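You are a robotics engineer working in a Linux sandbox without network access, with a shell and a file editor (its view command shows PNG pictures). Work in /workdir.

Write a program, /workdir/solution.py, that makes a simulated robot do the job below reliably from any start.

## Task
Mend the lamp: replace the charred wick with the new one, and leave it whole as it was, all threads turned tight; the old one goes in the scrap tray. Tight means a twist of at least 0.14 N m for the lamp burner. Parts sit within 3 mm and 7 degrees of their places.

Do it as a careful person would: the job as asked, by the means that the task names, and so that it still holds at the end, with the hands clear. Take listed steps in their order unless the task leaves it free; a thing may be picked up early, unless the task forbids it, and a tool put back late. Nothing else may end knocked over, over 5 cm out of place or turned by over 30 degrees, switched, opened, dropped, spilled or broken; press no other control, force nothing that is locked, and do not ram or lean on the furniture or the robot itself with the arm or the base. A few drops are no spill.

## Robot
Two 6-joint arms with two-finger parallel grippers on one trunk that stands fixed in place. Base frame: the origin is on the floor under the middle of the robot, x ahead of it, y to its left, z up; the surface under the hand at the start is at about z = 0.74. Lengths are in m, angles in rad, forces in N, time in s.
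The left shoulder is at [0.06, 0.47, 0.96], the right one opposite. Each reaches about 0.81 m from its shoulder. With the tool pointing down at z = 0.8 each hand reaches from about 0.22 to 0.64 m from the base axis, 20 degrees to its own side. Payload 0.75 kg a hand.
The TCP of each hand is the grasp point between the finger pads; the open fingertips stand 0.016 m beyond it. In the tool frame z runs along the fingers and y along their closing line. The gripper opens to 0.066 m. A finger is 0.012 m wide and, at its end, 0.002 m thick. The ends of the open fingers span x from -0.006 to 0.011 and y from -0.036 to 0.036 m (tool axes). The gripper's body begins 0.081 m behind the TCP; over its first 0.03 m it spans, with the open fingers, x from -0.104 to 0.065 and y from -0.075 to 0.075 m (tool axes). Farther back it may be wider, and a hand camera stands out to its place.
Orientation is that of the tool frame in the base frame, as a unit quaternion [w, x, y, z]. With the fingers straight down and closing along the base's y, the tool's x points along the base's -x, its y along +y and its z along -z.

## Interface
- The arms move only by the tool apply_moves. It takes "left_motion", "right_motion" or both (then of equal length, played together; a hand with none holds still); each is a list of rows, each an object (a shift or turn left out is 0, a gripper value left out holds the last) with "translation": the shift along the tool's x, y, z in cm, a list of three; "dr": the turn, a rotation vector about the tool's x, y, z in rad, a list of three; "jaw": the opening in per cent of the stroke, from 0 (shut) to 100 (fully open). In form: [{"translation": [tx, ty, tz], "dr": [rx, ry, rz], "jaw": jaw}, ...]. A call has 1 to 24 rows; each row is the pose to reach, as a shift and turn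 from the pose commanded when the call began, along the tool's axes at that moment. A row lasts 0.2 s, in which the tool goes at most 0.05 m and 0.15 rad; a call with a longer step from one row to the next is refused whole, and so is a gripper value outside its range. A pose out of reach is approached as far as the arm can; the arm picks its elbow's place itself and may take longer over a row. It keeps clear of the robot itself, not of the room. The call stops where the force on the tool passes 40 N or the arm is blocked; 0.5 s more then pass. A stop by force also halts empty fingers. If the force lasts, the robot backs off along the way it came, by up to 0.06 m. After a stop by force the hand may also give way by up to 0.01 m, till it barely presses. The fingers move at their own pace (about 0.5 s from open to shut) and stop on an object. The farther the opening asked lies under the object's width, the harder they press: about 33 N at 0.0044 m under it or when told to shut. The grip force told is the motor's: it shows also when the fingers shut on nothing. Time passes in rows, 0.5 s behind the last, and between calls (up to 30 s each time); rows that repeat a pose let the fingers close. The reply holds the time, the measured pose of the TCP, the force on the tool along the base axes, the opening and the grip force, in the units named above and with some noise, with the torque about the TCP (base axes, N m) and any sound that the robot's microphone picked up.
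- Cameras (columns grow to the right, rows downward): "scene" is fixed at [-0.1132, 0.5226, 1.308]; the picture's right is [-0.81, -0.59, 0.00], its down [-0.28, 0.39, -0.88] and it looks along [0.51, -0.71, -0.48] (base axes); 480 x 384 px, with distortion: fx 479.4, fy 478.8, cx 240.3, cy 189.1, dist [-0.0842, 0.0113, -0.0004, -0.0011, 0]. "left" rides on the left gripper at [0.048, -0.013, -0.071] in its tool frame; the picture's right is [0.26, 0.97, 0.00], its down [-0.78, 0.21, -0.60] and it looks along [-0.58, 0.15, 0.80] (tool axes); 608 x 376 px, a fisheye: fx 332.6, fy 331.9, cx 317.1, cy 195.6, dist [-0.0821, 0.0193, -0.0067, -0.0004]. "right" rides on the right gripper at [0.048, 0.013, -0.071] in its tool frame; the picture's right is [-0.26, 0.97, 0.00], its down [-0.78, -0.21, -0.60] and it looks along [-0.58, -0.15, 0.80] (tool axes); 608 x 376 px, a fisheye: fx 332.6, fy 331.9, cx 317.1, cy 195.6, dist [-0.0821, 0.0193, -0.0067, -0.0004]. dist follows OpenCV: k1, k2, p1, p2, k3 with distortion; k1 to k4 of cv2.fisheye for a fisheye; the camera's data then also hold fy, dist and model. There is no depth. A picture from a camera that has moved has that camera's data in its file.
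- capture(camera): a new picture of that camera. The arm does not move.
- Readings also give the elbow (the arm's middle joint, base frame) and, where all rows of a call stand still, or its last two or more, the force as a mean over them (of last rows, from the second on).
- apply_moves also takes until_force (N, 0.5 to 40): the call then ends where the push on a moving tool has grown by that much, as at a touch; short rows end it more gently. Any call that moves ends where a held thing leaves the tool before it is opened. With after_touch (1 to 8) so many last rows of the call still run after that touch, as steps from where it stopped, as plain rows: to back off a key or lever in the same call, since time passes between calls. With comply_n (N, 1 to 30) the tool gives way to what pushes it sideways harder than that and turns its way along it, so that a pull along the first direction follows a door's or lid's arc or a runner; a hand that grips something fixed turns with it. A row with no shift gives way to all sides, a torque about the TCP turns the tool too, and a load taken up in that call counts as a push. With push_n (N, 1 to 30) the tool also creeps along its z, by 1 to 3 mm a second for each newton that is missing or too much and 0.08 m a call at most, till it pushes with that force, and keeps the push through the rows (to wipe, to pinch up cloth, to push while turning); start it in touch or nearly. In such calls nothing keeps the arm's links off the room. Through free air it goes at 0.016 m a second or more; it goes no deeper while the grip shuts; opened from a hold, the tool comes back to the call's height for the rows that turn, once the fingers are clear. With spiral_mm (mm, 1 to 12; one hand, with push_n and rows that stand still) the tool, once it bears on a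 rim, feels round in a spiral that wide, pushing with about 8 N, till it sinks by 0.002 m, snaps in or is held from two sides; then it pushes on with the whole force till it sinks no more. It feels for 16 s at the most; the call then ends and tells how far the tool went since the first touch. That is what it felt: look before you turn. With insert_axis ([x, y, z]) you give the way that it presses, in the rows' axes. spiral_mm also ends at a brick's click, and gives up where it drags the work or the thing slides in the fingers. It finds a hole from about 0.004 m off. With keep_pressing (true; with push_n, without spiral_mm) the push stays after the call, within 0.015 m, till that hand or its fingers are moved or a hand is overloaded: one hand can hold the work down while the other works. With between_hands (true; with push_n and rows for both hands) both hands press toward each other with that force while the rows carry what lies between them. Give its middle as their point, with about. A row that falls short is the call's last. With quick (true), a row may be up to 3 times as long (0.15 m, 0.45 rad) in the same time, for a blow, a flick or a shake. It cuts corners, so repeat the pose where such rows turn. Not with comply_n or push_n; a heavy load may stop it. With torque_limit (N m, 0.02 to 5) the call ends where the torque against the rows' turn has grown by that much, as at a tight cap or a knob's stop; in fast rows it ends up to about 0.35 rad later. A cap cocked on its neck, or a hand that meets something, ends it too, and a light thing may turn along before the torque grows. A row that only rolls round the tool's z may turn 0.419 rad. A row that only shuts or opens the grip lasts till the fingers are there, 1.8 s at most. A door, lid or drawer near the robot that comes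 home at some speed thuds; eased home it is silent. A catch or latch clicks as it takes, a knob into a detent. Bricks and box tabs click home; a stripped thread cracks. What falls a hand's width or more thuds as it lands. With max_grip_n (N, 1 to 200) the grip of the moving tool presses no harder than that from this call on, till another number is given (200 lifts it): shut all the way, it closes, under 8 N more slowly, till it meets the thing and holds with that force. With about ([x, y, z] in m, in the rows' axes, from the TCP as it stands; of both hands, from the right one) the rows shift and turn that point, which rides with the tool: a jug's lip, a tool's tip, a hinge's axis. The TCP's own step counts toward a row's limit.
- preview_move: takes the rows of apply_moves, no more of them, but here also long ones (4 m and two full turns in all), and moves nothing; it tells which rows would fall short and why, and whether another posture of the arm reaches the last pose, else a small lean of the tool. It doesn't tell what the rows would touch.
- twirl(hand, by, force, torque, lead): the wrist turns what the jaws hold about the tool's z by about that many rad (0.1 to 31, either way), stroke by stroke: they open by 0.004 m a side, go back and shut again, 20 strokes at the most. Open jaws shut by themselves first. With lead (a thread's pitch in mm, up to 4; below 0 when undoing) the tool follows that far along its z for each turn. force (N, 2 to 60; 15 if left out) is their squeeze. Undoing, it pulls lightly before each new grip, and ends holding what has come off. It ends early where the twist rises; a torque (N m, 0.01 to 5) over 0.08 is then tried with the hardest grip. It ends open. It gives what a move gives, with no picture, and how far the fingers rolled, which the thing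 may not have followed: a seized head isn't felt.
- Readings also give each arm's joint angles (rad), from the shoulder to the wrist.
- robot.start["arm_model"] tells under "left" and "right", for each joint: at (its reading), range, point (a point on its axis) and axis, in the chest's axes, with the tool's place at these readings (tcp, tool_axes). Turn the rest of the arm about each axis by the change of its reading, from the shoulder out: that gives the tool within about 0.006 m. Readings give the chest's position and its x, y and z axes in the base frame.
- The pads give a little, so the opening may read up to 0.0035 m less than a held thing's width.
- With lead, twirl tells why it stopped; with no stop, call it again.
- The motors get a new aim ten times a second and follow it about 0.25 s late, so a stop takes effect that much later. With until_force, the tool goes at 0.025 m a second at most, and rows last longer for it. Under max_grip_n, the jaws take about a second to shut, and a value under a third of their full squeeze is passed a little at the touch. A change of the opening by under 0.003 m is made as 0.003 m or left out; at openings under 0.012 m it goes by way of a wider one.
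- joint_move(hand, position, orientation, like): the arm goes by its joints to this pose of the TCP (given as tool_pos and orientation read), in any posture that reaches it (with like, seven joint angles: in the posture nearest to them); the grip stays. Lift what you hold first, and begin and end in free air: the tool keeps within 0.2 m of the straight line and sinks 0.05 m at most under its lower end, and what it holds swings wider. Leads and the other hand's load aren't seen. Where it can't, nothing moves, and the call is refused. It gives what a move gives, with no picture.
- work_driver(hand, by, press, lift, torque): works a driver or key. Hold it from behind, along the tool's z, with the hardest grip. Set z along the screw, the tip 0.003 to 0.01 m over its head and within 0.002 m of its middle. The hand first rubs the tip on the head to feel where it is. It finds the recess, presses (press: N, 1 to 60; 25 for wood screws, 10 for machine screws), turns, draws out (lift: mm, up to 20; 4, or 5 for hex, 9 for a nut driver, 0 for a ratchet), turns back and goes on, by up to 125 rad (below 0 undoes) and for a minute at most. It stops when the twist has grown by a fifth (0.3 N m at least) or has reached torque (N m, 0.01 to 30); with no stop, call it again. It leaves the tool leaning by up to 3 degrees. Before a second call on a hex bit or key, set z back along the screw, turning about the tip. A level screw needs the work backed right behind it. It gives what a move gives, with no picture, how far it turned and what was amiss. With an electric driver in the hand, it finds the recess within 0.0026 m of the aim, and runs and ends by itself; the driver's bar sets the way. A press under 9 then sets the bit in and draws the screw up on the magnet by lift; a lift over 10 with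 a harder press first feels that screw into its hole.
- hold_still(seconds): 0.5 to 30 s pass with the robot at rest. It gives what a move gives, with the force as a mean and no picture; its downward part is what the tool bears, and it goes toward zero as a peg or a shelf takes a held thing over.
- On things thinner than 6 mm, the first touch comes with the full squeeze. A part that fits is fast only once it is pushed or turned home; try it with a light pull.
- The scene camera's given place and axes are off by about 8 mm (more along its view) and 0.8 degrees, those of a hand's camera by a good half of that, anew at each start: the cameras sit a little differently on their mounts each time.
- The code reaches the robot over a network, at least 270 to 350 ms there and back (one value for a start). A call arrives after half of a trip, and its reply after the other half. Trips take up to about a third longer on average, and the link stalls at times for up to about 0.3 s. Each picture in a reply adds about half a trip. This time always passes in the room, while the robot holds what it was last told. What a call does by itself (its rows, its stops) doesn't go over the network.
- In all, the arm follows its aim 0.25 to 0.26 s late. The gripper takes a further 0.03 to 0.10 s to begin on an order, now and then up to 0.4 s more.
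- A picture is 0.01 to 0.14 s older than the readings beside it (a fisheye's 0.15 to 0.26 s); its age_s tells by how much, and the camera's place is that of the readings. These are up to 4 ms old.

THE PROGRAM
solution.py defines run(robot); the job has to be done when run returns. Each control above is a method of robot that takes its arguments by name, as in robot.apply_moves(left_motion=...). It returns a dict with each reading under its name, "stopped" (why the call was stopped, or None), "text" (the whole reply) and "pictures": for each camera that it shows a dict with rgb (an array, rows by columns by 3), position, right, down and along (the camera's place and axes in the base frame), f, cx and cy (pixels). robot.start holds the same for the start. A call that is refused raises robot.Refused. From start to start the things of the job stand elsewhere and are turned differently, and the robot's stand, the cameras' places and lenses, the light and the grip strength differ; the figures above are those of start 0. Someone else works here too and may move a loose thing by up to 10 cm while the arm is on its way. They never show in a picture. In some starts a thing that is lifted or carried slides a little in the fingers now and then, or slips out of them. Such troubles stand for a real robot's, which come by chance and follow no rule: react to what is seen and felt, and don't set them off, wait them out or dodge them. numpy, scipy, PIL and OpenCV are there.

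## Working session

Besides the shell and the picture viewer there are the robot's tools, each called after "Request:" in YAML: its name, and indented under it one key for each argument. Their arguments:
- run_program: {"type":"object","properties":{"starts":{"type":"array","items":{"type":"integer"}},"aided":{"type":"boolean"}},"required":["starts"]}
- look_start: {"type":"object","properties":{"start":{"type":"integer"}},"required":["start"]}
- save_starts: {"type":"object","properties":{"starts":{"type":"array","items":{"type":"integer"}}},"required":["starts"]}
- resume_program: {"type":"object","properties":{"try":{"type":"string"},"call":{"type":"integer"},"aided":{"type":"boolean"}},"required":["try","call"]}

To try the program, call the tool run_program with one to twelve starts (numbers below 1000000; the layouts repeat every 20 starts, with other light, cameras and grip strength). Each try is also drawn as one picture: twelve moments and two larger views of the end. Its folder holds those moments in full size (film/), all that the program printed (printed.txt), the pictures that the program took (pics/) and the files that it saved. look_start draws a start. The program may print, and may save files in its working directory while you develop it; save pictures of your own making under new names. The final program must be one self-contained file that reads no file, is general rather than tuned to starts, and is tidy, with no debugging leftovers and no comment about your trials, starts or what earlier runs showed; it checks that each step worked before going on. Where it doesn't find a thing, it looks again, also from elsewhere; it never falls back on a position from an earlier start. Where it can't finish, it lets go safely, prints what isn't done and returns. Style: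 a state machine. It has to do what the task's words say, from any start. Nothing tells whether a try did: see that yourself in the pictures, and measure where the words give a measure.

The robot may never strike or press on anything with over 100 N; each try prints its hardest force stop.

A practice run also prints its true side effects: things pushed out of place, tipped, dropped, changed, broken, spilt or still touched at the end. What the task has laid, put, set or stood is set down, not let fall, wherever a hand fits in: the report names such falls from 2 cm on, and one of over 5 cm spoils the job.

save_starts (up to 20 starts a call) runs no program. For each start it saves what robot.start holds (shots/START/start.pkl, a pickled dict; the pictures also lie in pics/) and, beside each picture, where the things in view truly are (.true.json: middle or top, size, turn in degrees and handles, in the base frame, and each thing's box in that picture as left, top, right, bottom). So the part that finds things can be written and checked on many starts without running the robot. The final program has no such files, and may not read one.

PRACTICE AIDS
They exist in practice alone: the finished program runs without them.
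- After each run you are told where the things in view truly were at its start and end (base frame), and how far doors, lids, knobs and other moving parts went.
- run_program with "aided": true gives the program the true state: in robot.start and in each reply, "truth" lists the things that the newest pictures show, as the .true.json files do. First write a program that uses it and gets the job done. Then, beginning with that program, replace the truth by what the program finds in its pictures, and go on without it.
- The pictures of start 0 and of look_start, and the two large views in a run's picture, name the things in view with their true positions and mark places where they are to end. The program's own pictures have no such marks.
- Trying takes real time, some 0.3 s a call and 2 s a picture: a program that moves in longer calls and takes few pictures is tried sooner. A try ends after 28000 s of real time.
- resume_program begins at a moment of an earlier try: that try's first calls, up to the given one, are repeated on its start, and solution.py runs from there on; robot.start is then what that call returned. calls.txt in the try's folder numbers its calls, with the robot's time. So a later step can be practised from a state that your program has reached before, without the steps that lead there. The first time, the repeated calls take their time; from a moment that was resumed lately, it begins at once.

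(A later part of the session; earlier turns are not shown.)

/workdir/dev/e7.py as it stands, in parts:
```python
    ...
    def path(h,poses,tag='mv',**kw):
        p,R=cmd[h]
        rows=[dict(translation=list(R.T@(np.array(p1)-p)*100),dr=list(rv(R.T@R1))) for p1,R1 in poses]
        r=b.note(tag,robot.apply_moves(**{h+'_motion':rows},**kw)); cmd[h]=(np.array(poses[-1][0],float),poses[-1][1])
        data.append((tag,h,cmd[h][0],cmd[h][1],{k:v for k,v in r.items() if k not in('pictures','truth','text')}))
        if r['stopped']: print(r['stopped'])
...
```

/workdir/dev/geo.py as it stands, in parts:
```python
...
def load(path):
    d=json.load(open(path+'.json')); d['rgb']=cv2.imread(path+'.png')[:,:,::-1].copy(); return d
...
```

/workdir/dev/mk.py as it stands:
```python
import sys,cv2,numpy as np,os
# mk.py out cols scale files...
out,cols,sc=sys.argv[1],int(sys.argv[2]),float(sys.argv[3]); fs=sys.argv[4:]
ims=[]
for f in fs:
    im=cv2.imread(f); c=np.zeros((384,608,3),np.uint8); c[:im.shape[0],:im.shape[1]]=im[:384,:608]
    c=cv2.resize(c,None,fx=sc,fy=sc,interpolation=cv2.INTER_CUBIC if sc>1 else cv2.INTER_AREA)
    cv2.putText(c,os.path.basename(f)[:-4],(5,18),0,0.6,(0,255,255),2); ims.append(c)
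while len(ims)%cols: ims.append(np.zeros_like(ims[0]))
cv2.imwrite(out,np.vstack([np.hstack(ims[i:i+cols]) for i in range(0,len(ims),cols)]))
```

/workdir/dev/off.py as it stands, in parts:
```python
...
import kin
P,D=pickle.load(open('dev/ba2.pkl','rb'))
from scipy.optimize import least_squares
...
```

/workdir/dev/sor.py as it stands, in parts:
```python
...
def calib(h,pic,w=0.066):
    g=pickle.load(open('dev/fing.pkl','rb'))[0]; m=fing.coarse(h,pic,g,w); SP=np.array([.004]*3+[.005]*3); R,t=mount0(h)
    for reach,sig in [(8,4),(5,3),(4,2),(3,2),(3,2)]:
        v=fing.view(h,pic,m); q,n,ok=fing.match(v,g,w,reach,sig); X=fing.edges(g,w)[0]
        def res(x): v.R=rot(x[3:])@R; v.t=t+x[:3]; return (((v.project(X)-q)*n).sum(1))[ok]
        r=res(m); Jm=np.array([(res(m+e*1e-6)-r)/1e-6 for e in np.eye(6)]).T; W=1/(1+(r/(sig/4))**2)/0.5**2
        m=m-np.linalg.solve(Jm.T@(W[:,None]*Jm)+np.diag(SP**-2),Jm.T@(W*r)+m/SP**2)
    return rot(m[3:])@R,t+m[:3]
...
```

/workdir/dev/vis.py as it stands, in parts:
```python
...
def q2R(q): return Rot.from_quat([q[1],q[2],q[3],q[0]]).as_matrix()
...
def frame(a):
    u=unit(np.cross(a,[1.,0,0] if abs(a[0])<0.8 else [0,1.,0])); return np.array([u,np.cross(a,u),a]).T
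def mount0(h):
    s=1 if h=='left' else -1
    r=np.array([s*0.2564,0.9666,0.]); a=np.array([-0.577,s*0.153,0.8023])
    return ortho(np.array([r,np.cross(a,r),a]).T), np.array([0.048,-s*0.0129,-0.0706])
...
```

```bash
cd /workdir; cat > dev/lay.py <<'E'
import json,glob,numpy as np,pickle
for s in range(20):
    T={}
    for f in glob.glob(f'shots/{s}/pics/*.true.json'):
        for t in json.load(open(f))['things']: T[t['name']]=t
    def d(n):
        if n not in T: return n+' ?'
        c=np.array(T[n]['centre'][:2]); return '(%.2f %5.2f) L%.3f R%.3f'%(*c,np.linalg.norm(c-[.06,.47]),np.linalg.norm(c-[.06,-.47]))
    lf=T.get('leaflet'); L=np.array(T['paraffin lamp foot']['centre'][:2]); g=''
    if lf:
        a=np.radians(lf['yaw']+90); n=np.array([np.cos(a),np.sin(a)]); g='leaf gap %.2f'%((np.array(lf['centre'][:2])-L)@n-lf['size'][1]/2)
        for k in ('new wick','scrap tray'):
            if k in T: g+=' %.2f'%((np.array(lf['centre'][:2])-T[k]['centre'][:2])@n-lf['size'][1]/2)
    st=pickle.load(open(f'shots/{s}/start.pkl','rb'))
    print(s,'lamp',d('paraffin lamp foot')[:19],'| wick',d('new wick'),'| tray',d('scrap tray'),g,'|',np.round(st['left_tool_pos'],2),np.round(st['right_tool_pos'],2))
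m=st['arm_model']['left']; print({k:np.round(v,3).tolist() for k,v in m.items()})
print(st['chest position'] if 'chest position' in st else list(st))
E
python3 dev/lay.py
```

```text
0 lamp (0.31  0.12) L0.430 | wick (0.33 -0.19) L0.714 R0.383 | tray (0.31 -0.07) L0.589 R0.474 leaf gap 0.15 0.18 0.18 | [0.35 0.23 1.06] [ 0.28 -0.07  1.08]
1 lamp (0.36  0.07) L0.500 | wick (0.36 -0.10) L0.645 R0.476 | tray (0.46 -0.27) L0.841 R0.447 leaf gap 0.23 0.23 0.13 | [0.26 0.13 1.09] [ 0.37 -0.2   1.01]
2 lamp (0.36  0.17) L0.424 | wick (0.34  0.04) L0.516 R0.579 | tray (0.34 -0.07) L0.610 R0.491  | [0.35 0.37 1.06] [ 0.29 -0.04  1.07]
3 lamp (0.46  0.07) L0.566 | wick (0.33  0.02) L0.527 R0.560 | tray (0.35 -0.08) L0.620 R0.492 leaf gap 0.13 0.27 0.28 | [0.31 0.18 1.11] [ 0.34 -0.08  1.01]
4 lamp (0.36  0.12) L0.461 | wick (0.43 -0.03) L0.626 R0.573 | tray (0.33 -0.23) L0.753 R0.354 leaf gap 0.14 0.06 0.16 | [0.32 0.16 1.04] [ 0.28 -0.05  1.08]
5 lamp (0.46  0.07) L0.566 | wick (0.47 -0.26) L0.830 R0.459 | tray (0.44 -0.05) L0.647 R0.563  | [0.32 0.15 1.06] [ 0.32 -0.14  1.01]
6 lamp (0.41  0.12) L0.495 | wick (0.40 -0.04) L0.607 R0.548 | tray (0.30 -0.09) L0.611 R0.450 leaf gap 0.24 0.20 0.27 | [0.29 0.2  1.13] [ 0.35 -0.06  1.01]
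7 lamp (0.41  0.12) L0.495 | wick (0.42 -0.17) L0.737 R0.469 | tray (0.48 -0.03) L0.659 R0.609  | [0.31 0.18 1.06] [ 0.28 -0.09  1.07]
8 lamp (0.46  0.17) L0.500 | wick (0.34 -0.18) L0.709 R0.400 | tray (0.49 -0.04) L0.670 R0.603  | [0.31 0.17 1.11] [ 0.34 -0.09  1.01]
9 lamp (0.41  0.17) L0.461 | wick (0.49 -0.09) L0.703 R0.577 | tray (0.34 -0.15) L0.686 R0.423 leaf gap 0.16 0.05 0.19 | [0.29 0.2  1.14] [ 0.35 -0.07  1.01]
10 lamp (0.46  0.17) L0.500 | wick (0.33 -0.16) L0.684 R0.416 | tray (0.41  0.02) L0.570 R0.608  | [0.34 0.25 1.05] [ 0.34 -0.07  1.01]
11 lamp (0.41  0.22) L0.430 | wick (0.34 -0.04) L0.583 R0.515 | tray (0.44 -0.00) L0.608 R0.606 leaf gap 0.22 0.29 0.19 | [0.28 0.22 1.13] [ 0.35 -0.04  1.01]
12 lamp (0.41  0.12) L0.495 | wick (0.30 -0.08) L0.598 R0.462 | tray (0.47 -0.08) L0.685 R0.569 leaf gap 0.17 0.27 0.10 | [0.31 0.17 1.06] [ 0.34 -0.1   1.01]
13 lamp (0.46  0.07) L0.566 | wick (0.42 -0.10) L0.670 R0.520 | tray (0.34 -0.27) L0.795 R0.342  | [0.32 0.14 1.01] [ 0.27 -0.1   1.07]
14 lamp (0.36  0.17) L0.424 | wick (0.47  0.03) L0.602 R0.646 | tray (0.29 -0.01) L0.533 R0.517 leaf gap 0.20 0.12 0.30 | [0.33 0.26 1.07] [ 0.35 -0.02  1.01]
15 lamp (0.51  0.12) L0.570 | wick (0.56 -0.16) L0.809 R0.589 | tray (0.43 -0.11) L0.690 R0.517  | [0.31 0.16 1.08] [ 0.34 -0.08  1.01]
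16 lamp (0.36  0.07) L0.500 | wick (0.37 -0.18) L0.724 R0.420 | tray (0.33 -0.08) L0.611 R0.477 leaf gap 0.17 0.12 0.17 | [0.32 0.14 1.01] [ 0.27 -0.1   1.07]
17 lamp (0.36  0.07) L0.500 | wick (0.24  0.04) L0.468 R0.539 | tray (0.39 -0.12) L0.675 R0.478 leaf gap 0.15 0.27 0.13 | [0.29 0.2  1.12] [ 0.34 -0.1   1.01]
18 lamp (0.36  0.22) L0.391 | wick (0.40  0.08) L0.515 R0.651 | tray (0.27  0.02) L0.493 R0.537 leaf gap 0.16 0.12 0.26 | [0.28 0.38 1.13] [0.29 0.03 1.01]
19 lamp (0.46  0.22) L0.472 | wick (0.40  0.01) L0.565 R0.589 | tray (0.42 -0.15) L0.722 R0.483  | [0.41 0.4  1.06] [ 0.35 -0.03  1.01]Traceback (most recent call last):
  File "/workdir/dev/lay.py", line 16, in <module>
    m=st['arm_model']['left']; print({k:np.round(v,3).tolist() for k,v in m.items()})
                                        ~~~~~~~~^^^^^
    return _wrapfunc(a, 'round', decimals=decimals, out=out)
    return _wrapit(obj, method, *args, **kwds)
    result = getattr(arr, method)(*args, **kwds)
numpy._core._exceptions._UFuncOutputCastingError: Cannot cast ufunc 'multiply' output from dtype('float64') to dtype('bool') with casting rule 'same_kind'
```

```bash
cd /workdir; python3 dev/mk.py view/a.png 3 1.15 shots/9/pics/*scene.png shots/4/pics/*scene.png shots/15/pics/*scene.png shots/3/pics/*scene.png shots/18/pics/*scene.png shots/0/pics/*scene.png; python3 -c "
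import pickle,numpy as np
st=pickle.load(open('shots/0/start.pkl','rb')); print(list(st)); print(st['arm_model']['left']); print({k:v for k,v in st['pictures']['left'].items() if k!='rgb'})"
```

```text
['stopped', 'text', 'time_s', 'left_tool_pos', 'left_orientation', 'left_force', 'left_torque', 'left_gripper_width', 'left_finger_force', 'left_joint angles', 'left_elbow', 'right_tool_pos', 'right_orientation', 'right_force', 'right_torque', 'right_gripper_width', 'right_finger_force', 'right_joint angles', 'right_elbow', 'chest position', 'chest axes', 'pictures', 'arm_model']
{'at': [0.69202, 0.07034, 0.0, 1.49505, 0.00192, 1.5982, 0.68818], 'range': [[-3.05433, 3.05433], [-1.81514, 1.22173], [0.0, 0.0], [0.03491, 3.10669], [-3.05433, 3.05433], [-1.8326, 2.19911], [-3.05433, 3.05433]], 'point': [[0.06, 0.47, -0.048], [0.06, 0.47, 0.0], [0.06, 0.47, 0.0], [0.122, 0.4186, 0.2951], [0.276, 0.291, 0.2961], [0.353, 0.2272, 0.2967], [0.3511, 0.2285, 0.192]], 'axis': [[0.0, 0.0, -1.0], [0.6381, 0.77, 0.0], [0.0, 0.0, 0.0], [0.6381, 0.77, 0.0], [-0.77, 0.6381, -0.0053], [0.6381, 0.77, -0.002], [0.0182, -0.0125, 0.9998]], 'slides': [False, False, False, False, False, False, False], 'tcp': [0.3494, 0.2297, 0.097], 'tool_axes': [[-0.9998, 0.003, 0.0175], [0.0032, 0.9999, 0.0125], [-0.0174, 0.0125, -0.9998]]}
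{'position': array([0.3033, 0.2166, 1.128 ]), 'right': array([-0.254 ,  0.967 ,  0.0157]), 'down': array([0.7859, 0.1969, 0.5862]), 'along': array([ 0.5638,  0.1612, -0.8101]), 'f': 332.6, 'cx': 317.1, 'cy': 195.6, 'fy': 331.9, 'dist': array([-0.0821,  0.0193, -0.0067, -0.0004]), 'model': 'fisheye', 'age_s': 0.197}
```

View /workdir/view/a.png

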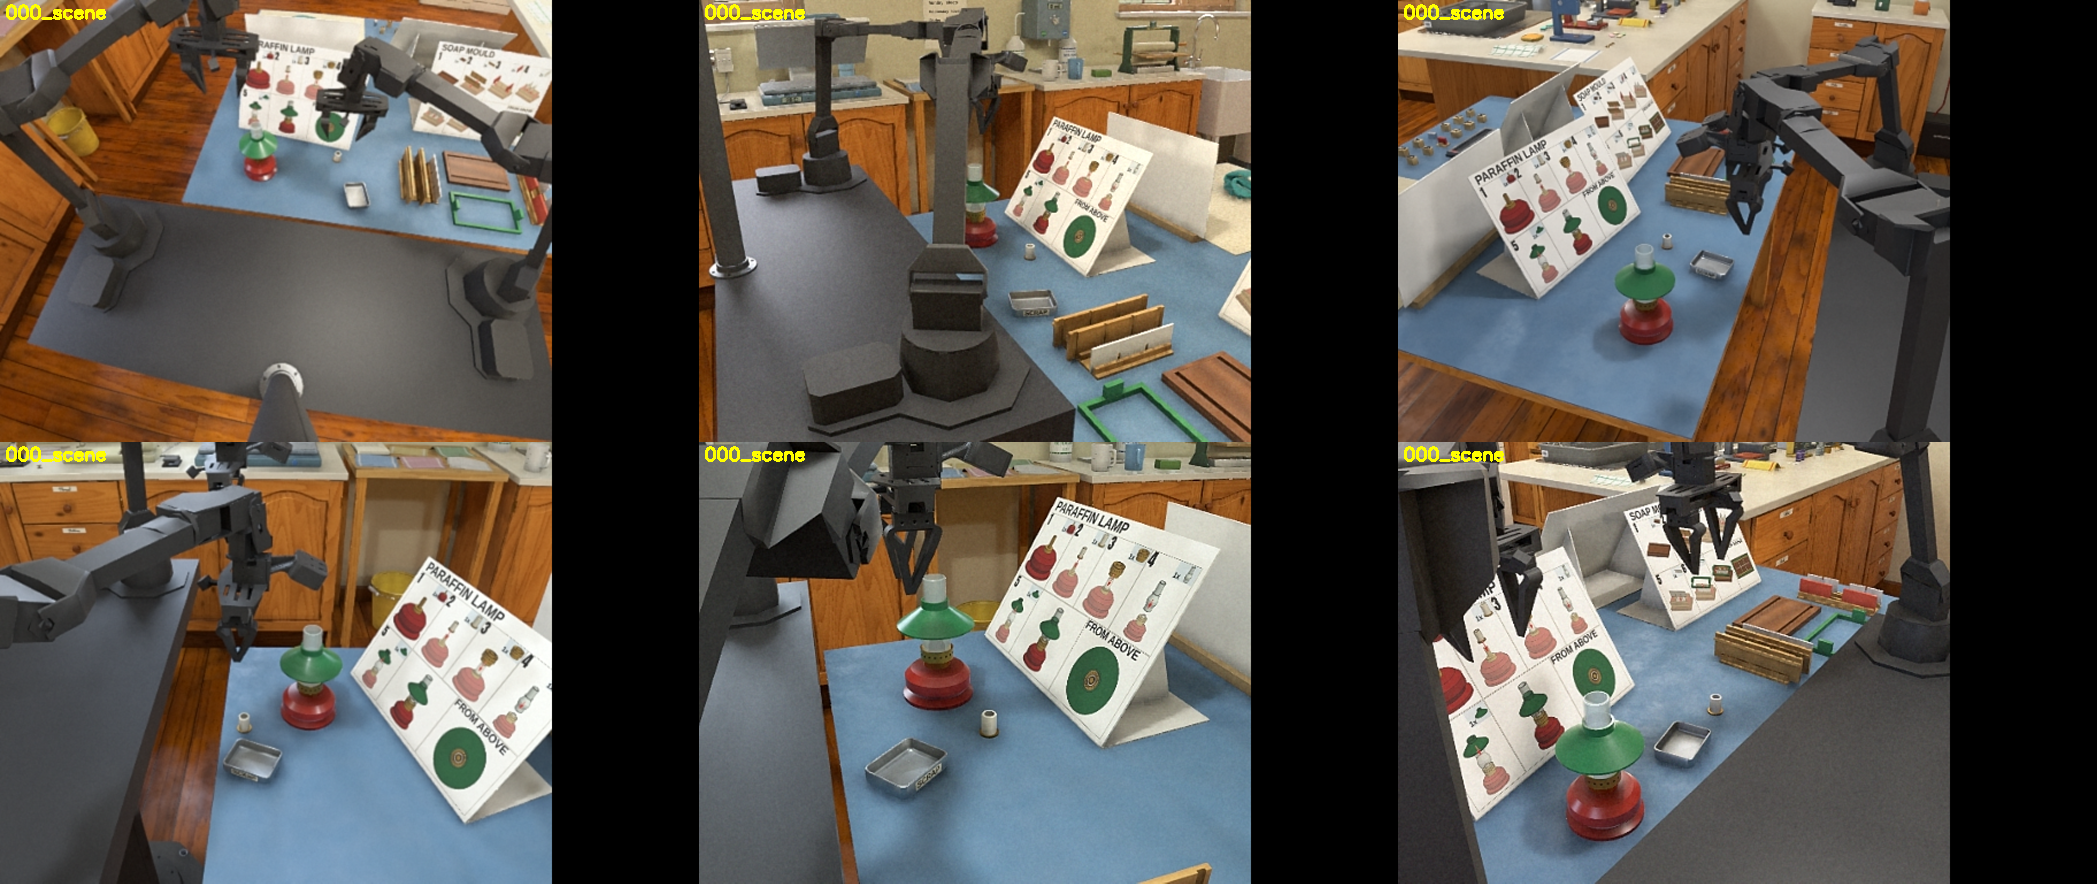

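```bash
cd /workdir; python3 - <<'E'
import pickle,numpy as np,cv2
def bp(s,pts,z):
    p=pickle.load(open(f'shots/{s}/start.pkl','rb'))['pictures']['scene']
    K=np.array([[p['f'],0,p['cx']],[0,p['fy'],p['cy']],[0,0,1]]); u=cv2.undistortPoints(np.array(pts,float)[:,None],K,np.array(p['dist']))[:,0]
    D=u[:,:1]*p['right']+u[:,1:]*p['down']+p['along']; return (p['position']+D*((z-p['position'][2])/D[:,2:])).round(3).tolist()
for z in (0.80,0.833):
  print(z,bp(0,[(210,384),(420,175)],z), bp(9,[(100/1.15,197/1.15),(500/1.15,260/1.15)],z), bp(3,[(50/1.15,(880-442)/1.15),(195/1.15,(545-442)/1.15)],z),bp(15,[((1760-1398)/1.15,440/1.15),((1850-1398)/1.15,170/1.15)],z))
print('table',bp(3,[(228/1.15,(648-442)/1.15),(200/1.15,(884-442)/1.15)],.74),bp(15,[((1690-1398)/1.15,440/1.15),((1398-1398)/1.15,355/1.15)],.74),bp(9,[(183/1.15,203/1.15)],.74),bp(18,[((825-699)/1.15,(650-442)/1.15)],.74))
E
```

```text
0.8 [[0.157, 0.215, 0.8], [0.127, -0.53, 0.8]] [[0.193, 0.628, 0.8], [0.189, -0.574, 0.8]] [[0.088, -0.32, 0.8], [0.111, 0.855, 0.8]] [[0.243, 0.373, 0.8], [0.181, -0.601, 0.8]]
0.833 [[0.14, 0.235, 0.833], [0.111, -0.462, 0.833]] [[0.177, 0.598, 0.833], [0.173, -0.545, 0.833]] [[0.105, -0.338, 0.833], [0.126, 0.772, 0.833]] [[0.241, 0.397, 0.833], [0.181, -0.533, 0.833]]
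table [[0.265, 0.332, 0.74], [0.28, -0.285, 0.74]] [[0.357, 0.366, 0.74], [0.955, 0.381, 0.74]] [[0.248, 0.388, 0.74]] [[0.191, 0.474, 0.74]]
```

```bash
mkdir -p /workdir/src; cd /workdir; cat > src/a_head.py <<'E'
"""Mend the paraffin lamp: old wick out and into the scrap tray, new wick in, all put back.

The program is a state machine (class Mender). It sees with the two hand cameras: a thing is
first spotted by its colours and then measured by fitting its outline to the picture's edges.
Each camera is calibrated on its own fingers, and the joints' zero errors are worked out from
the things seen standing on the table. Lengths are in m unless marked mm; a pose is a 4 x 4
matrix, and a part's z is its axis, with the origin in its underside.
"""
from collections import namedtuple

import cv2
import numpy as np
from scipy.ndimage import gaussian_filter1d
from scipy.spatial.transform import Rotation

TABLE_Z = 0.74
UP = np.array([0.0, 0.0, 1.0])
TURN = 2 * np.pi


class Trouble(Exception):
    """A step did not work as planned."""


# ---------------------------------------------------------------- geometry

def unit(v):
    return v / (np.linalg.norm(v, axis=-1, keepdims=True) + 1e-12)


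def rot(vector):
    return cv2.Rodrigues(np.asarray(vector, float))[0]


def rotvec(matrix):
    return Rotation.from_matrix(matrix).as_rotvec()


def pose(place=(0, 0, 0), axes=np.eye(3)):
    T = np.eye(4)
    T[:3, :3], T[:3, 3] = axes, place
    return T


def true_axes(columns):
    u, _, v = np.linalg.svd(np.array(columns, float).T)
    return u @ v


def inv(T):
    return pose(-T[:3, 3] @ T[:3, :3], T[:3, :3].T)


def mapped(T, points):
    return points @ T[:3, :3].T + T[:3, 3]


def raised(T, height):
    return pose(height * UP) @ T


def nudged(T, change):
    """T shifted by change[:3] and turned about its own origin by change[3:]."""
    return pose(T[:3, 3] + change[:3], rot(change[3:]) @ T[:3, :3])


def change_between(A, B):
    return np.r_[B[:3, 3] - A[:3, 3], rotvec(B[:3, :3] @ A[:3, :3].T)]


def turn_onto(a, b):
    """The smallest turn that takes direction a to direction b."""
    normal = np.cross(a, b)
    return rot(unit(normal) * np.arctan2(np.linalg.norm(normal), a @ b))


def lean(T):
    return np.arccos(np.clip(T[2, 2], -1, 1))


def doubt(point, shift, tilt):
    """Covariance of a pose at point that may be shifted, and tilted about the frame's origin."""
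    spread = np.diag(np.r_[np.broadcast_to(shift, 3), np.broadcast_to(tilt, 3)])
    spread[:3, 3:] = np.cross(spread[3:, 3:], point).T
    return spread @ spread.T
E
cat > src/b_shapes.py <<'E'


# ---------------------------------------------------------------- the things' shapes

TABLE, RED, GREEN, BRASS, WHITE, CHAR, GLASS, STEEL = range(8)
COLOURS = np.array([(115, 135, 165), (170, 50, 45), (60, 130, 70), (150, 105, 30),
                    (220, 215, 205), (45, 40, 40), (180, 180, 175), (180, 180, 180)])


def wick_profile(cloth):
    return [(7.4, 0, BRASS, 0), (14, 0, BRASS, 1), (14, 3.1, BRASS, 1), (10.5, 3.1, cloth, 1),
            (10.5, 31, cloth, 1), (9.6, 32, cloth, 0), (7.4, 32, cloth, 1), (7.4, 0, cloth, 0)]


# Corners of each part's section: radius and height in mm, the material from there on, and
# whether the corner shows as an edge.
PROFILES = {
    'foot': [(0, 0, RED, 0), (56, 0, RED, 1), (56, 5.8, RED, 1), (44.3, 11.9, RED, 0),
             (52, 21.9, RED, 1), (52, 37.9, RED, 1), (42, 49, RED, 1), (16.9, 53.4, BRASS, 0),
             (16.9, 60.8, BRASS, 1), (15.4, 62, BRASS, 0), (6.6, 62, BRASS, 0),
             (6.6, 92, BRASS, 1), (5.4, 92, BRASS, 1), (5.4, 62, BRASS, 0), (0, 62, BRASS, 0)],
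    'old wick': wick_profile(CHAR),
    'new wick': wick_profile(WHITE),
    'burner': [(17.5, 0, BRASS, 0), (21, 0, BRASS, 1), (21, 11.9, BRASS, 0), (26, 11.9, BRASS, 1),
               (26, 29.1, BRASS, 1), (25, 29.1, BRASS, 0), (22.8, 27, BRASS, 1),
               (22.8, 15, BRASS, 0), (13, 15, BRASS, 0), (13, 33, BRASS, 1), (11.1, 33, BRASS, 1),
               (11.1, 11.8, BRASS, 1), (17.5, 11, BRASS, 0), (17.5, 0, BRASS, 0)],
    'chimney': [(19, 0, GLASS, 0), (22, 0, GLASS, 1), (22, 20, GLASS, 0), (29, 42, GLASS, 0),
                (29, 46, GLASS, 1), (17.3, 74, GLASS, 0), (22, 74, GLASS, 0), (22, 75.3, GLASS, 1),
                (17.1, 75.3, GLASS, 1), (17.1, 126, GLASS, 1), (14.5, 126, GLASS, 1),
                (14.5, 0, GLASS, 0)],
    'shade': [(57, 0, GREEN, 0), (59, 0, GREEN, 1), (59, 2.65, GREEN, 1), (20.9, 30.2, GREEN, 1),
              (20.9, 42, GREEN, 1), (17.9, 42, GREEN, 1), (17.9, 28.3, GREEN, 1),
              (57, 0, GREEN, 0)],
}
# Height of each part's underside over the table in the whole lamp.
SEATS = {'foot': 0.0, 'old wick': 0.062, 'new wick': 0.062, 'burner': 0.054, 'chimney': 0.069,
         'shade': 0.119}


class Round:
    """Turned parts, put together as in the lamp; the first one gives the origin."""

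    def __init__(self, parts):
        rows = []
        for part in parts:
            base = np.array([0, SEATS[part] - SEATS[parts[0]]])
            for a, b in zip(PROFILES[part], PROFILES[part][1:]):
                rows.append((np.array(a[:2]) / 1000 + base, np.array(b[:2]) / 1000 + base, *a[2:]))
        self.start, self.end, self.material, self.sharp = map(np.array, zip(*rows))
        self.along = unit(self.end - self.start)
        self.normal = self.along[:, ::-1] * [1, -1]
        self.level = (self.normal * self.start).sum(1)
        self.low = np.minimum(self.start, self.end) - 1e-6
        self.high = np.maximum(self.start, self.end) + 1e-6
        self.radius, self.height = self.high.max(0)

    def cast(self, eye, rays):
        """How far each ray goes till it meets the shape, and the material there."""
        nr, nz = self.normal.T
        k, dz = self.level - nz * eye[2], rays[:, 2:] * nz
        a = nr ** 2 * (rays[:, :2] ** 2).sum(1)[:, None] - dz ** 2
        b = nr ** 2 * (rays[:, :2] @ eye[:2])[:, None] + k * dz
        c = nr ** 2 * (eye[:2] @ eye[:2]) - k ** 2
        square = np.where(np.abs(nr) < 1e-6, 0, b * b - a * c)
        root, a = np.sqrt(np.maximum(square, 0)), np.where(np.abs(a) < 1e-12, 1e-12, a)
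        reach = np.full(a.shape, np.inf)
        for t in ((-b - root) / a, (-b + root) / a):
            z = eye[2] + t * rays[:, 2:]
            r = np.hypot(eye[0] + t * rays[:, :1], eye[1] + t * rays[:, 1:2])
            hit = ((square >= 0) & (t > 0) & (z >= self.low[:, 1]) & (z <= self.high[:, 1])
                   & (r >= self.low[:, 0]) & (r <= self.high[:, 0]))
            reach = np.minimum(reach, np.where(hit, t, np.inf))
        nearest = reach.min(1)
        return nearest, np.where(np.isfinite(nearest), self.material[reach.argmin(1)], TABLE)

    def outline(self, eye, step):
        """Points and tangents of the rims and silhouette lines that can be seen from eye."""
        marks = []
        for i in np.flatnonzero(self.sharp):
            count = max(16, int(TURN * self.start[i, 0] / step))
            marks += [(i, 0, TURN * k / count, 1) for k in range(count)]
        off_axis, bearing = np.hypot(eye[0], eye[1]), np.arctan2(eye[1], eye[0])
        for i, (nr, nz) in enumerate(self.normal):
            k = self.level[i] - nz * eye[2]
            if nr > 0.05 and abs(k) < nr * off_axis:
                half = np.arccos(k / (nr * off_axis))
                length = np.linalg.norm(self.end[i] - self.start[i])
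                count = int(length * off_axis / np.linalg.norm(eye) / step)
                marks += [(i, (j + 0.5) / count, bearing + side * half, 0)
                          for j in range(count) for side in (-1, 1)]
        i, share, angle, rim = np.array(marks).T
        i, rim = i.astype(int), rim[:, None] > 0
        section = self.start[i] + share[:, None] * (self.end - self.start)[i]
        out = np.stack([np.cos(angle), np.sin(angle), 0 * angle], 1)
        points = section[:, :1] * out + section[:, 1:] * UP
        slope = self.along[i, :1] * out + self.along[i, 1:] * UP
        sight = points + np.where(rim, 0, 1e-4) * out - eye
        seen = self.cast(eye, unit(sight))[0] > np.linalg.norm(sight, axis=1) - 4e-4
        return points[seen], np.where(rim, np.cross(UP, out), slope)[seen]

    def bands(self):
        """For each stretch of the section, points on the two circles that bound it."""
        angle = np.linspace(0, TURN, 36, endpoint=False)
        ring = np.stack([np.cos(angle), np.sin(angle), 0 * angle], 1)
        return [np.vstack([r * ring + z * UP for r, z in ends])
                for ends in zip(self.start, self.end)]


class Tray:
    """The scrap tray, which looks like a block of steel."""
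    corners = np.array([(-0.045, -0.035, 0), (0.045, 0.035, 0.022)])
    radius, height, floor = 0.055, 0.022, 0.004

    def cast(self, eye, rays):
        planes = (self.corners[:, None] - eye) / (rays + 1e-12)
        enter, leave = planes.min(0).max(1), planes.max(0).min(1)
        return np.where(enter < leave, enter, np.inf), np.where(enter < leave, STEEL, TABLE)
E
cat > src/c_view.py <<'E'


# ---------------------------------------------------------------- pictures

# A finger in mm in the tool frame, y counted from its pad: three edges to calibrate on (each
# with its number of points and the side on which the finger lies), and two hulls that hold it.
FINGER_EDGES = [((7.77, -0.07, 16), (-2.02, -0.07, 16), np.linspace(0.2, 0.8, 8), 1),
                ((-2.02, -0.07, 16), (-22.2, 5.56, -40), np.linspace(0.04, 1, 36), 1),
                ((7.77, 2.11, 16), (15.04, 17.67, -20), np.linspace(0.04, 1, 30), -1)]
FINGER_HULLS = [
    [(7.8, 0, 16), (-2, 0, 16), (7.8, 2.2, 16), (-2, 2.2, 16), (-22.2, 5.6, -40), (15, 17.7, -20),
     (19, 26, -40), (19, 3, -40), (-22, 26, -40)],
    [(x, y, z) for x, z in ((14, -25), (26, -38), (30, -50), (-28, -55), (-22, -40))
     for y in (3, 30)]]


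def on_finger(points_mm, width, side):
    return (np.array(points_mm) / 1000 + [0, width / 2, 0]) * [1, side, 1]


def sample(image, pixels):
    """The image's values at pixels, an array of shape (rows, columns, 2)."""
    return cv2.remap(image, pixels.astype(np.float32), None, cv2.INTER_LINEAR,
                     borderMode=cv2.BORDER_REPLICATE)


def best_peak(offsets, strength, weight):
    """For each row of strength, where its local peak of most weight lies, and its index."""
    peaks = np.zeros(strength.shape, bool)
    peaks[:, 1:-1] = (strength[:, 1:-1] >= strength[:, :-2]) & (strength[:, 1:-1] > strength[:, 2:])
    rows = np.arange(len(strength))
    i = np.clip(np.argmax(np.where(peaks, weight, -1), 1), 1, len(offsets) - 2)
    a, b, c = (strength[rows, i + k] for k in (-1, 0, 1))
    fraction = np.clip(0.5 * (a - c) / np.minimum(a - 2 * b + c, -1e-6), -1, 1)
    return offsets[i] + 0.5 * fraction, (rows, i), peaks[rows, i]


class View:
    """A hand camera's picture. Points and rays are in the tool frame."""

    def __init__(self, picture, mount, width):
        self.image = np.asarray(picture['rgb'], np.float32)
        self.mount, self.width = mount, width
        self.focal = np.array([picture['f'], picture['fy']])
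        self.centre = np.array([picture['cx'], picture['cy']])
        self.lens = np.r_[np.array(picture['dist'])[::-1], 1]
        self.usable = np.zeros(self.image.shape[:2], np.uint8)
        cv2.circle(self.usable, tuple(int(c) for c in self.centre), int(0.94 * picture['f']), 1, -1)
        self.usable[:3], self.usable[-3:], self.usable[:, :3], self.usable[:, -3:] = 0, 0, 0, 0
        for side in (-1, 1):
            for hull in FINGER_HULLS:
                corners = on_finger(hull, width, side)
                share = np.linspace(0, 1, 8)[:, None, None, None]
                self.hide((share * corners + (1 - share) * corners[:, None]).reshape(-1, 3))

    def hide(self, points):
        """Leave out the part of the picture that the points span."""
        hull = cv2.convexHull(np.round(self.project(points)).astype(np.int32))
        cv2.fillConvexPoly(self.usable, hull, 0)
        cv2.polylines(self.usable, [hull], True, 0, 7)

    def shows(self, pixels):
        limit = np.array(self.usable.shape[::-1]) - 1
        ij = np.clip(np.round(pixels).astype(int), 0, limit)
        return self.usable[ij[..., 1], ij[..., 0]] > 0

    def bent(self, angle):
        return angle * np.polyval(self.lens, angle * angle)

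    def project(self, points):
        p = mapped(inv(self.mount), points)
        r = np.hypot(p[..., 0], p[..., 1]) + 1e-12
        scale = self.bent(np.minimum(np.arctan2(r, p[..., 2]), 1.4)) / r
        return p[..., :2] * scale[..., None] * self.focal + self.centre

    def rays(self, pixels):
        m = (pixels - self.centre) / self.focal
        r = np.linalg.norm(m, axis=-1, keepdims=True) + 1e-12
        angles = np.linspace(0, 1.3, 300)
        angle = np.interp(r, self.bent(angles), angles)
        return np.concatenate([m * np.sin(angle) / r, np.cos(angle)], -1) @ self.mount[:3, :3].T

    def project_edges(self, points, tangents):
        """Pixels and normals in the picture of points on edges."""
        pixels = self.project(points)
        return pixels, unit(self.project(points + 1e-4 * tangents) - pixels)[:, ::-1] * [1, -1]

    def edge_motion(self, points, normals, pivot):
        """How edge points move across their edges as they are nudged about pivot."""
        pixels = self.project(points)
        push = np.stack([((self.project(points + 1e-6 * e) - pixels) * normals).sum(1) / 1e-6
                         for e in np.eye(3)], 1)
        return np.hstack([push, np.cross(points - pivot, push)])

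    def across(self, pixels, normals, reach):
        """Offsets along the normals, and the colours a pixel before and behind each."""
        offsets = np.arange(-reach - 1, reach + 1.01, 0.5)
        line = pixels[:, None] + offsets[:, None] * normals[:, None]
        aside = 1.2 * normals[:, None, ::-1] * [-1, 1]
        colours = sum(sample(self.image, line + k * aside) for k in (-1, 0, 1)) / 3
        return offsets[2:-2], colours[:, :-4], colours[:, 4:]


def calibrate_mount(picture, mount, width):
    """The camera's true pose on the hand, from where it sees the edges of the fingers."""
    points, tangents = [], []
    for side in (-1, 1):
        for a, b, shares, sense in FINGER_EDGES:
            a, b = on_finger([a, b], width, side)
            points += list(a + shares[:, None] * (b - a))
            tangents += [-side * sense * unit(b - a)] * len(shares)
    points, tangents = np.array(points), np.array(tangents)
    view = View(picture, mount, width)
    dark = ((view.image.max(-1) < 110) & (np.ptp(view.image, axis=-1) < 25)).astype(np.float32)
    normals = view.project_edges(points, tangents)[1]
    rng, shift = np.random.default_rng(0), np.zeros(3)
    for spread, blur in ((0.005, 3), (0.0015, 1.5), (0.0005, 1)):
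        soft, step = cv2.GaussianBlur(dark, (0, 0), blur), 1.5 * blur * normals
        shifts = shift + spread * rng.normal(size=(3000, 3))
        pixels = view.project(points - shifts[:, None])
        shift = shifts[(sample(soft, pixels - step) - sample(soft, pixels + step)).sum(1).argmax()]
    change, prior = np.r_[shift, 0, 0, 0], np.diag(np.repeat([0.004, 0.005], 3) ** -2)
    for reach, spread in ((8, 4), (5, 3), (4, 2), (3, 2), (3, 2)):
        view.mount = nudged(mount, change)
        pixels, normals = view.project_edges(points, tangents)
        offsets, inner, outer = view.across(pixels, normals, reach)
        strength = (np.linalg.norm(outer - inner, axis=-1) * (inner.max(-1) < 130)
                    * (outer.sum(-1) > inner.sum(-1) - 10))
        miss, at, found = best_peak(offsets, strength, np.minimum(strength, 60)
                                    * np.exp(-0.5 * (offsets / spread) ** 2))
        weight = 4 * found * (strength[at] > 20) / (1 + (4 * miss / spread) ** 2)
        motion = -view.edge_motion(points, normals, view.mount[:3, 3])
        change += np.linalg.solve(motion.T * weight @ motion + prior,
                                  motion.T @ (weight * miss) - prior @ change)
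    return nudged(mount, change)


# ---------------------------------------------------------------- measuring by edges

Fit = namedtuple('Fit', 'pose information support points')


def log_colour(colours):
    logs = np.log(colours + 15.0)
    return logs - 0.75 * logs.mean(-1, keepdims=True)


def expected_edges(view, shape, T):
    """Pixels, normals, colour steps and motion of the edges that shape shows at pose T."""
    eye = mapped(inv(T), view.mount[:3, 3])
    step = 3 * np.linalg.norm(eye - shape.height / 2 * UP) / view.focal[0]
    points, tangents = shape.outline(eye, step)
    points = mapped(T, points)
    pixels, normals = view.project_edges(points, tangents @ T[:3, :3].T)
    seen = view.shows(pixels)
    points, pixels, normals = points[seen], pixels[seen], normals[seen]
    before, behind = (shape.cast(eye, view.rays(pixels + k * normals) @ T[:3, :3])[1]
                      for k in (-1.2, 1.2))
    steps = log_colour(COLOURS[behind]) - log_colour(COLOURS[before])
    return pixels, normals, steps, view.edge_motion(points, normals, T[:3, 3])


def edge_evidence(view, pixels, normals, steps, reach):
    """Along each normal: offsets, contrast, and how well it suits the expected edge (0 to 1)."""
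    offsets, a, b = view.across(pixels, normals, reach)
    contrast = np.linalg.norm(b - a, axis=-1)
    relative = contrast / ((a + b).mean(-1) / 2 + 40)
    likeness = (unit(log_colour(b) - log_colour(a)) * unit(steps)[:, None]).sum(-1)
    likeness = np.where(steps.any(1)[:, None], np.clip(2 * likeness, 0, 1), 0.6)
    return offsets, contrast, likeness * relative ** 2 / (relative ** 2 + 0.04)


def measure(view, shape, guess, covariance):
    """Fit the shape's outline to the picture, starting at guess. None if it is out of sight."""
    rng, prior = np.random.default_rng(0), np.linalg.inv(covariance)
    change = np.zeros(6)
    for scale in (1.0, 0.1):
        edges = expected_edges(view, shape, nudged(guess, change))
        if len(edges[0]) < 30:
            return None
        some = rng.permutation(len(edges[0]))[:400]
        pixels, normals, steps, motion = (e[some] for e in edges)
        search, best = scale * covariance, np.zeros(6)
        spread = np.sqrt((motion @ search * motion).sum(1).mean())
        offsets, _, evidence = edge_evidence(view, pixels, normals, steps,
                                             int(np.clip(3.5 * spread, 6, 50)))
        for count in [1500] + [600] * 6:
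            spread = np.sqrt((motion @ search * motion).sum(1).mean())
            soft = gaussian_filter1d(evidence, max(1.0, 0.5 * spread), axis=1)
            soft[:, [0, -1]] = 0
            tries = best + rng.normal(size=(count, 6)) @ np.linalg.cholesky(search).T
            at = np.clip(np.round(2 * (tries @ motion.T - offsets[0])), 0, len(offsets) - 1)
            score = (soft[np.arange(len(pixels)), at.astype(int)].mean(1)
                     - 0.002 * ((change + tries) @ prior * (change + tries)).sum(1))
            elite = tries[np.argsort(-score)[:25]]
            best, search = elite[:8].mean(0), 1.5 * np.cov(elite.T) + 0.1 * search
        change += best
    for spread in (2.0, 1.5, 1.0, 1.0):
        pixels, normals, steps, motion = expected_edges(view, shape, nudged(guess, change))
        if len(pixels) < 30:
            return None
        offsets, contrast, evidence = edge_evidence(view, pixels, normals, steps, 4)
        miss, at, found = best_peak(offsets, contrast,
                                    evidence * np.exp(-0.5 * (offsets / spread) ** 2))
        weight = found * evidence[at] / (1 + (2 * miss / spread) ** 2)
        information = motion.T * weight @ motion / 4
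        change += np.linalg.solve(information + prior,
                                  motion.T @ (weight * miss) / 4 - prior @ change)
    return Fit(nudged(guess, change), information, weight.mean(), len(weight))
E
cat > dev/t1.py <<'E'
import sys,pickle,time; sys.path.insert(0,'dev')
exec(''.join(open(f'src/{n}.py').read() for n in ('a_head','b_shapes','c_view')))
np.set_printoptions(precision=2,suppress=True,linewidth=170)
import sor
g,M=pickle.load(open('dev/fing.pkl','rb')); E=[];E2=[]
for s in range(20):
    st=pickle.load(open(f'shots/{s}/start.pkl','rb'))
    for h in ('left','right'):
        p=st['pictures'][h]; T=pose(st[h+'_tool_pos'],sor.q2R(st[h+'_orientation']))
        m0=inv(T)@pose(p['position'],true_axes([p['right'],p['down'],p['along']]))
        R,t=sor.mount0(h); E2.append(change_between(pose(t,R),m0)*1e3)
        m=calibrate_mount(p,m0,0.066); R,t=sor.calib(h,p)
        E.append(change_between(pose(t,R),m)*1e3)
print(np.mean(E,0),np.std(E,0),np.abs(E).max(0)); print(np.mean(E2[::2],0),np.std(E2[::2],0))
P,D=pickle.load(open('dev/ba2.pkl','rb')); N=dict(old='old wick',wick='new wick'); out=[]; t0=time.time()
for d in D[::4]:
    v=View(d['v'].pic,pose(d['v'].t,d['v'].R),d['v'].w); f=d['fit']
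    g=pose(d['p0'],d['R'].T); F=measure(v,Round([N.get(n,n) for n in d['names']]),g,doubt(d['p0'],0.004,0.04))
    if F and f: out.append(np.r_[np.linalg.norm(F.pose[:3,3]-f['p'])*1e3,np.degrees(np.linalg.norm(F.pose[:3,2]-f['a'])),F.support,f['q']])
print((time.time()-t0)/len(out)); print(np.array(out).T)
E
python3 dev/t1.py
```

```text
[ 0.0008  0.0053 -0.0034  0.0473 -0.0059  0.0316] [0.0097 0.0177 0.0076 0.1492 0.1373 0.1041] [0.0367 0.0593 0.0188 0.5116 0.4431 0.3525]
[-0.2307  0.1232  0.0319  0.651  -0.1207  0.3615] [0.4192 0.5528 0.1742 1.0038 1.1362 0.889 ]
0.1023884656136496
[[ 0.0767  0.0842  0.6138  0.011   0.2319  0.3794  0.3921  0.2686  0.2752  0.6354  0.3029  0.2606  1.0253  1.1239  1.131   0.8495  0.1594  0.2505  0.1835  0.2246
   1.3077  1.3901  1.2329  0.1277  0.298   0.9697  0.593  14.849   0.6565  0.5394  0.0575  0.4016  0.0472  0.4487  0.4955  0.1948  0.5747  0.5937  0.897   0.3258
   0.0978  0.231   0.1345  0.2761  0.4551  0.2942  0.6089  0.5573  0.403   0.2084  0.0871  0.4747  0.0759  0.434   0.3842  0.0748  0.6294]
 [ 0.0304  0.0318  0.5575  0.0154  0.1704  0.4689  2.5816  0.0802  0.4718  0.5679  0.2461  0.0681  0.4607  0.4642  0.4883  0.3621  0.0553  0.0389  0.0374  0.1254
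   0.4486  0.4326  0.7889  0.1601  0.0704  1.9117  0.0645  0.6031  0.6929  0.6365  0.0323  0.0171  0.0187  0.0028  0.0191  0.0056  0.1541  0.1449  0.9333  0.7703
   0.0421  0.0066  0.0492  0.0472  0.0617  0.0235  0.1395  0.1519  1.1472  0.1919  0.0124  0.0751  0.0199  0.0277  0.0286  0.0315  0.1881]
 [ 0.4958  0.492   0.355   0.3323  0.3116  0.3656  0.2661  0.4154  0.3477  0.3685  0.256   0.2602  0.4045  0.4132  0.4175  0.4504  0.3336  0.403   0.3897  0.354
   0.4645  0.4728  0.3314  0.5285  0.4409  0.572   0.3624  0.5115  0.5941  0.4304  0.3734  0.4264  0.4496  0.4631  0.45    0.3962  0.5012  0.4735  0.5208  0.3615
   0.4263  0.3973  0.441   0.3525  0.355   0.4269  0.4836  0.4993  0.5535  0.4313  0.4638  0.4086  0.4055  0.3726  0.4956  0.539   0.5486]
 [ 0.4978  0.4869  0.2553  0.3377  0.3112  0.2501  0.1812  0.4318  0.2798  0.265   0.2359  0.2654  0.2892  0.2914  0.2967  0.3273  0.4289  0.4025  0.3957  0.35
   0.333   0.3464  0.33    0.5347  0.436   0.5044  0.3654  0.0896  0.6086  0.446   0.3771  0.3793  0.4499  0.396   0.3939  0.3462  0.416   0.3825  0.4609  0.2885
   0.4286  0.3495  0.4416  0.3124  0.3147  0.3611  0.3843  0.4123  0.484   0.3391  0.4669  0.3687  0.4048  0.3203  0.4297  0.5436  0.4223]]
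```

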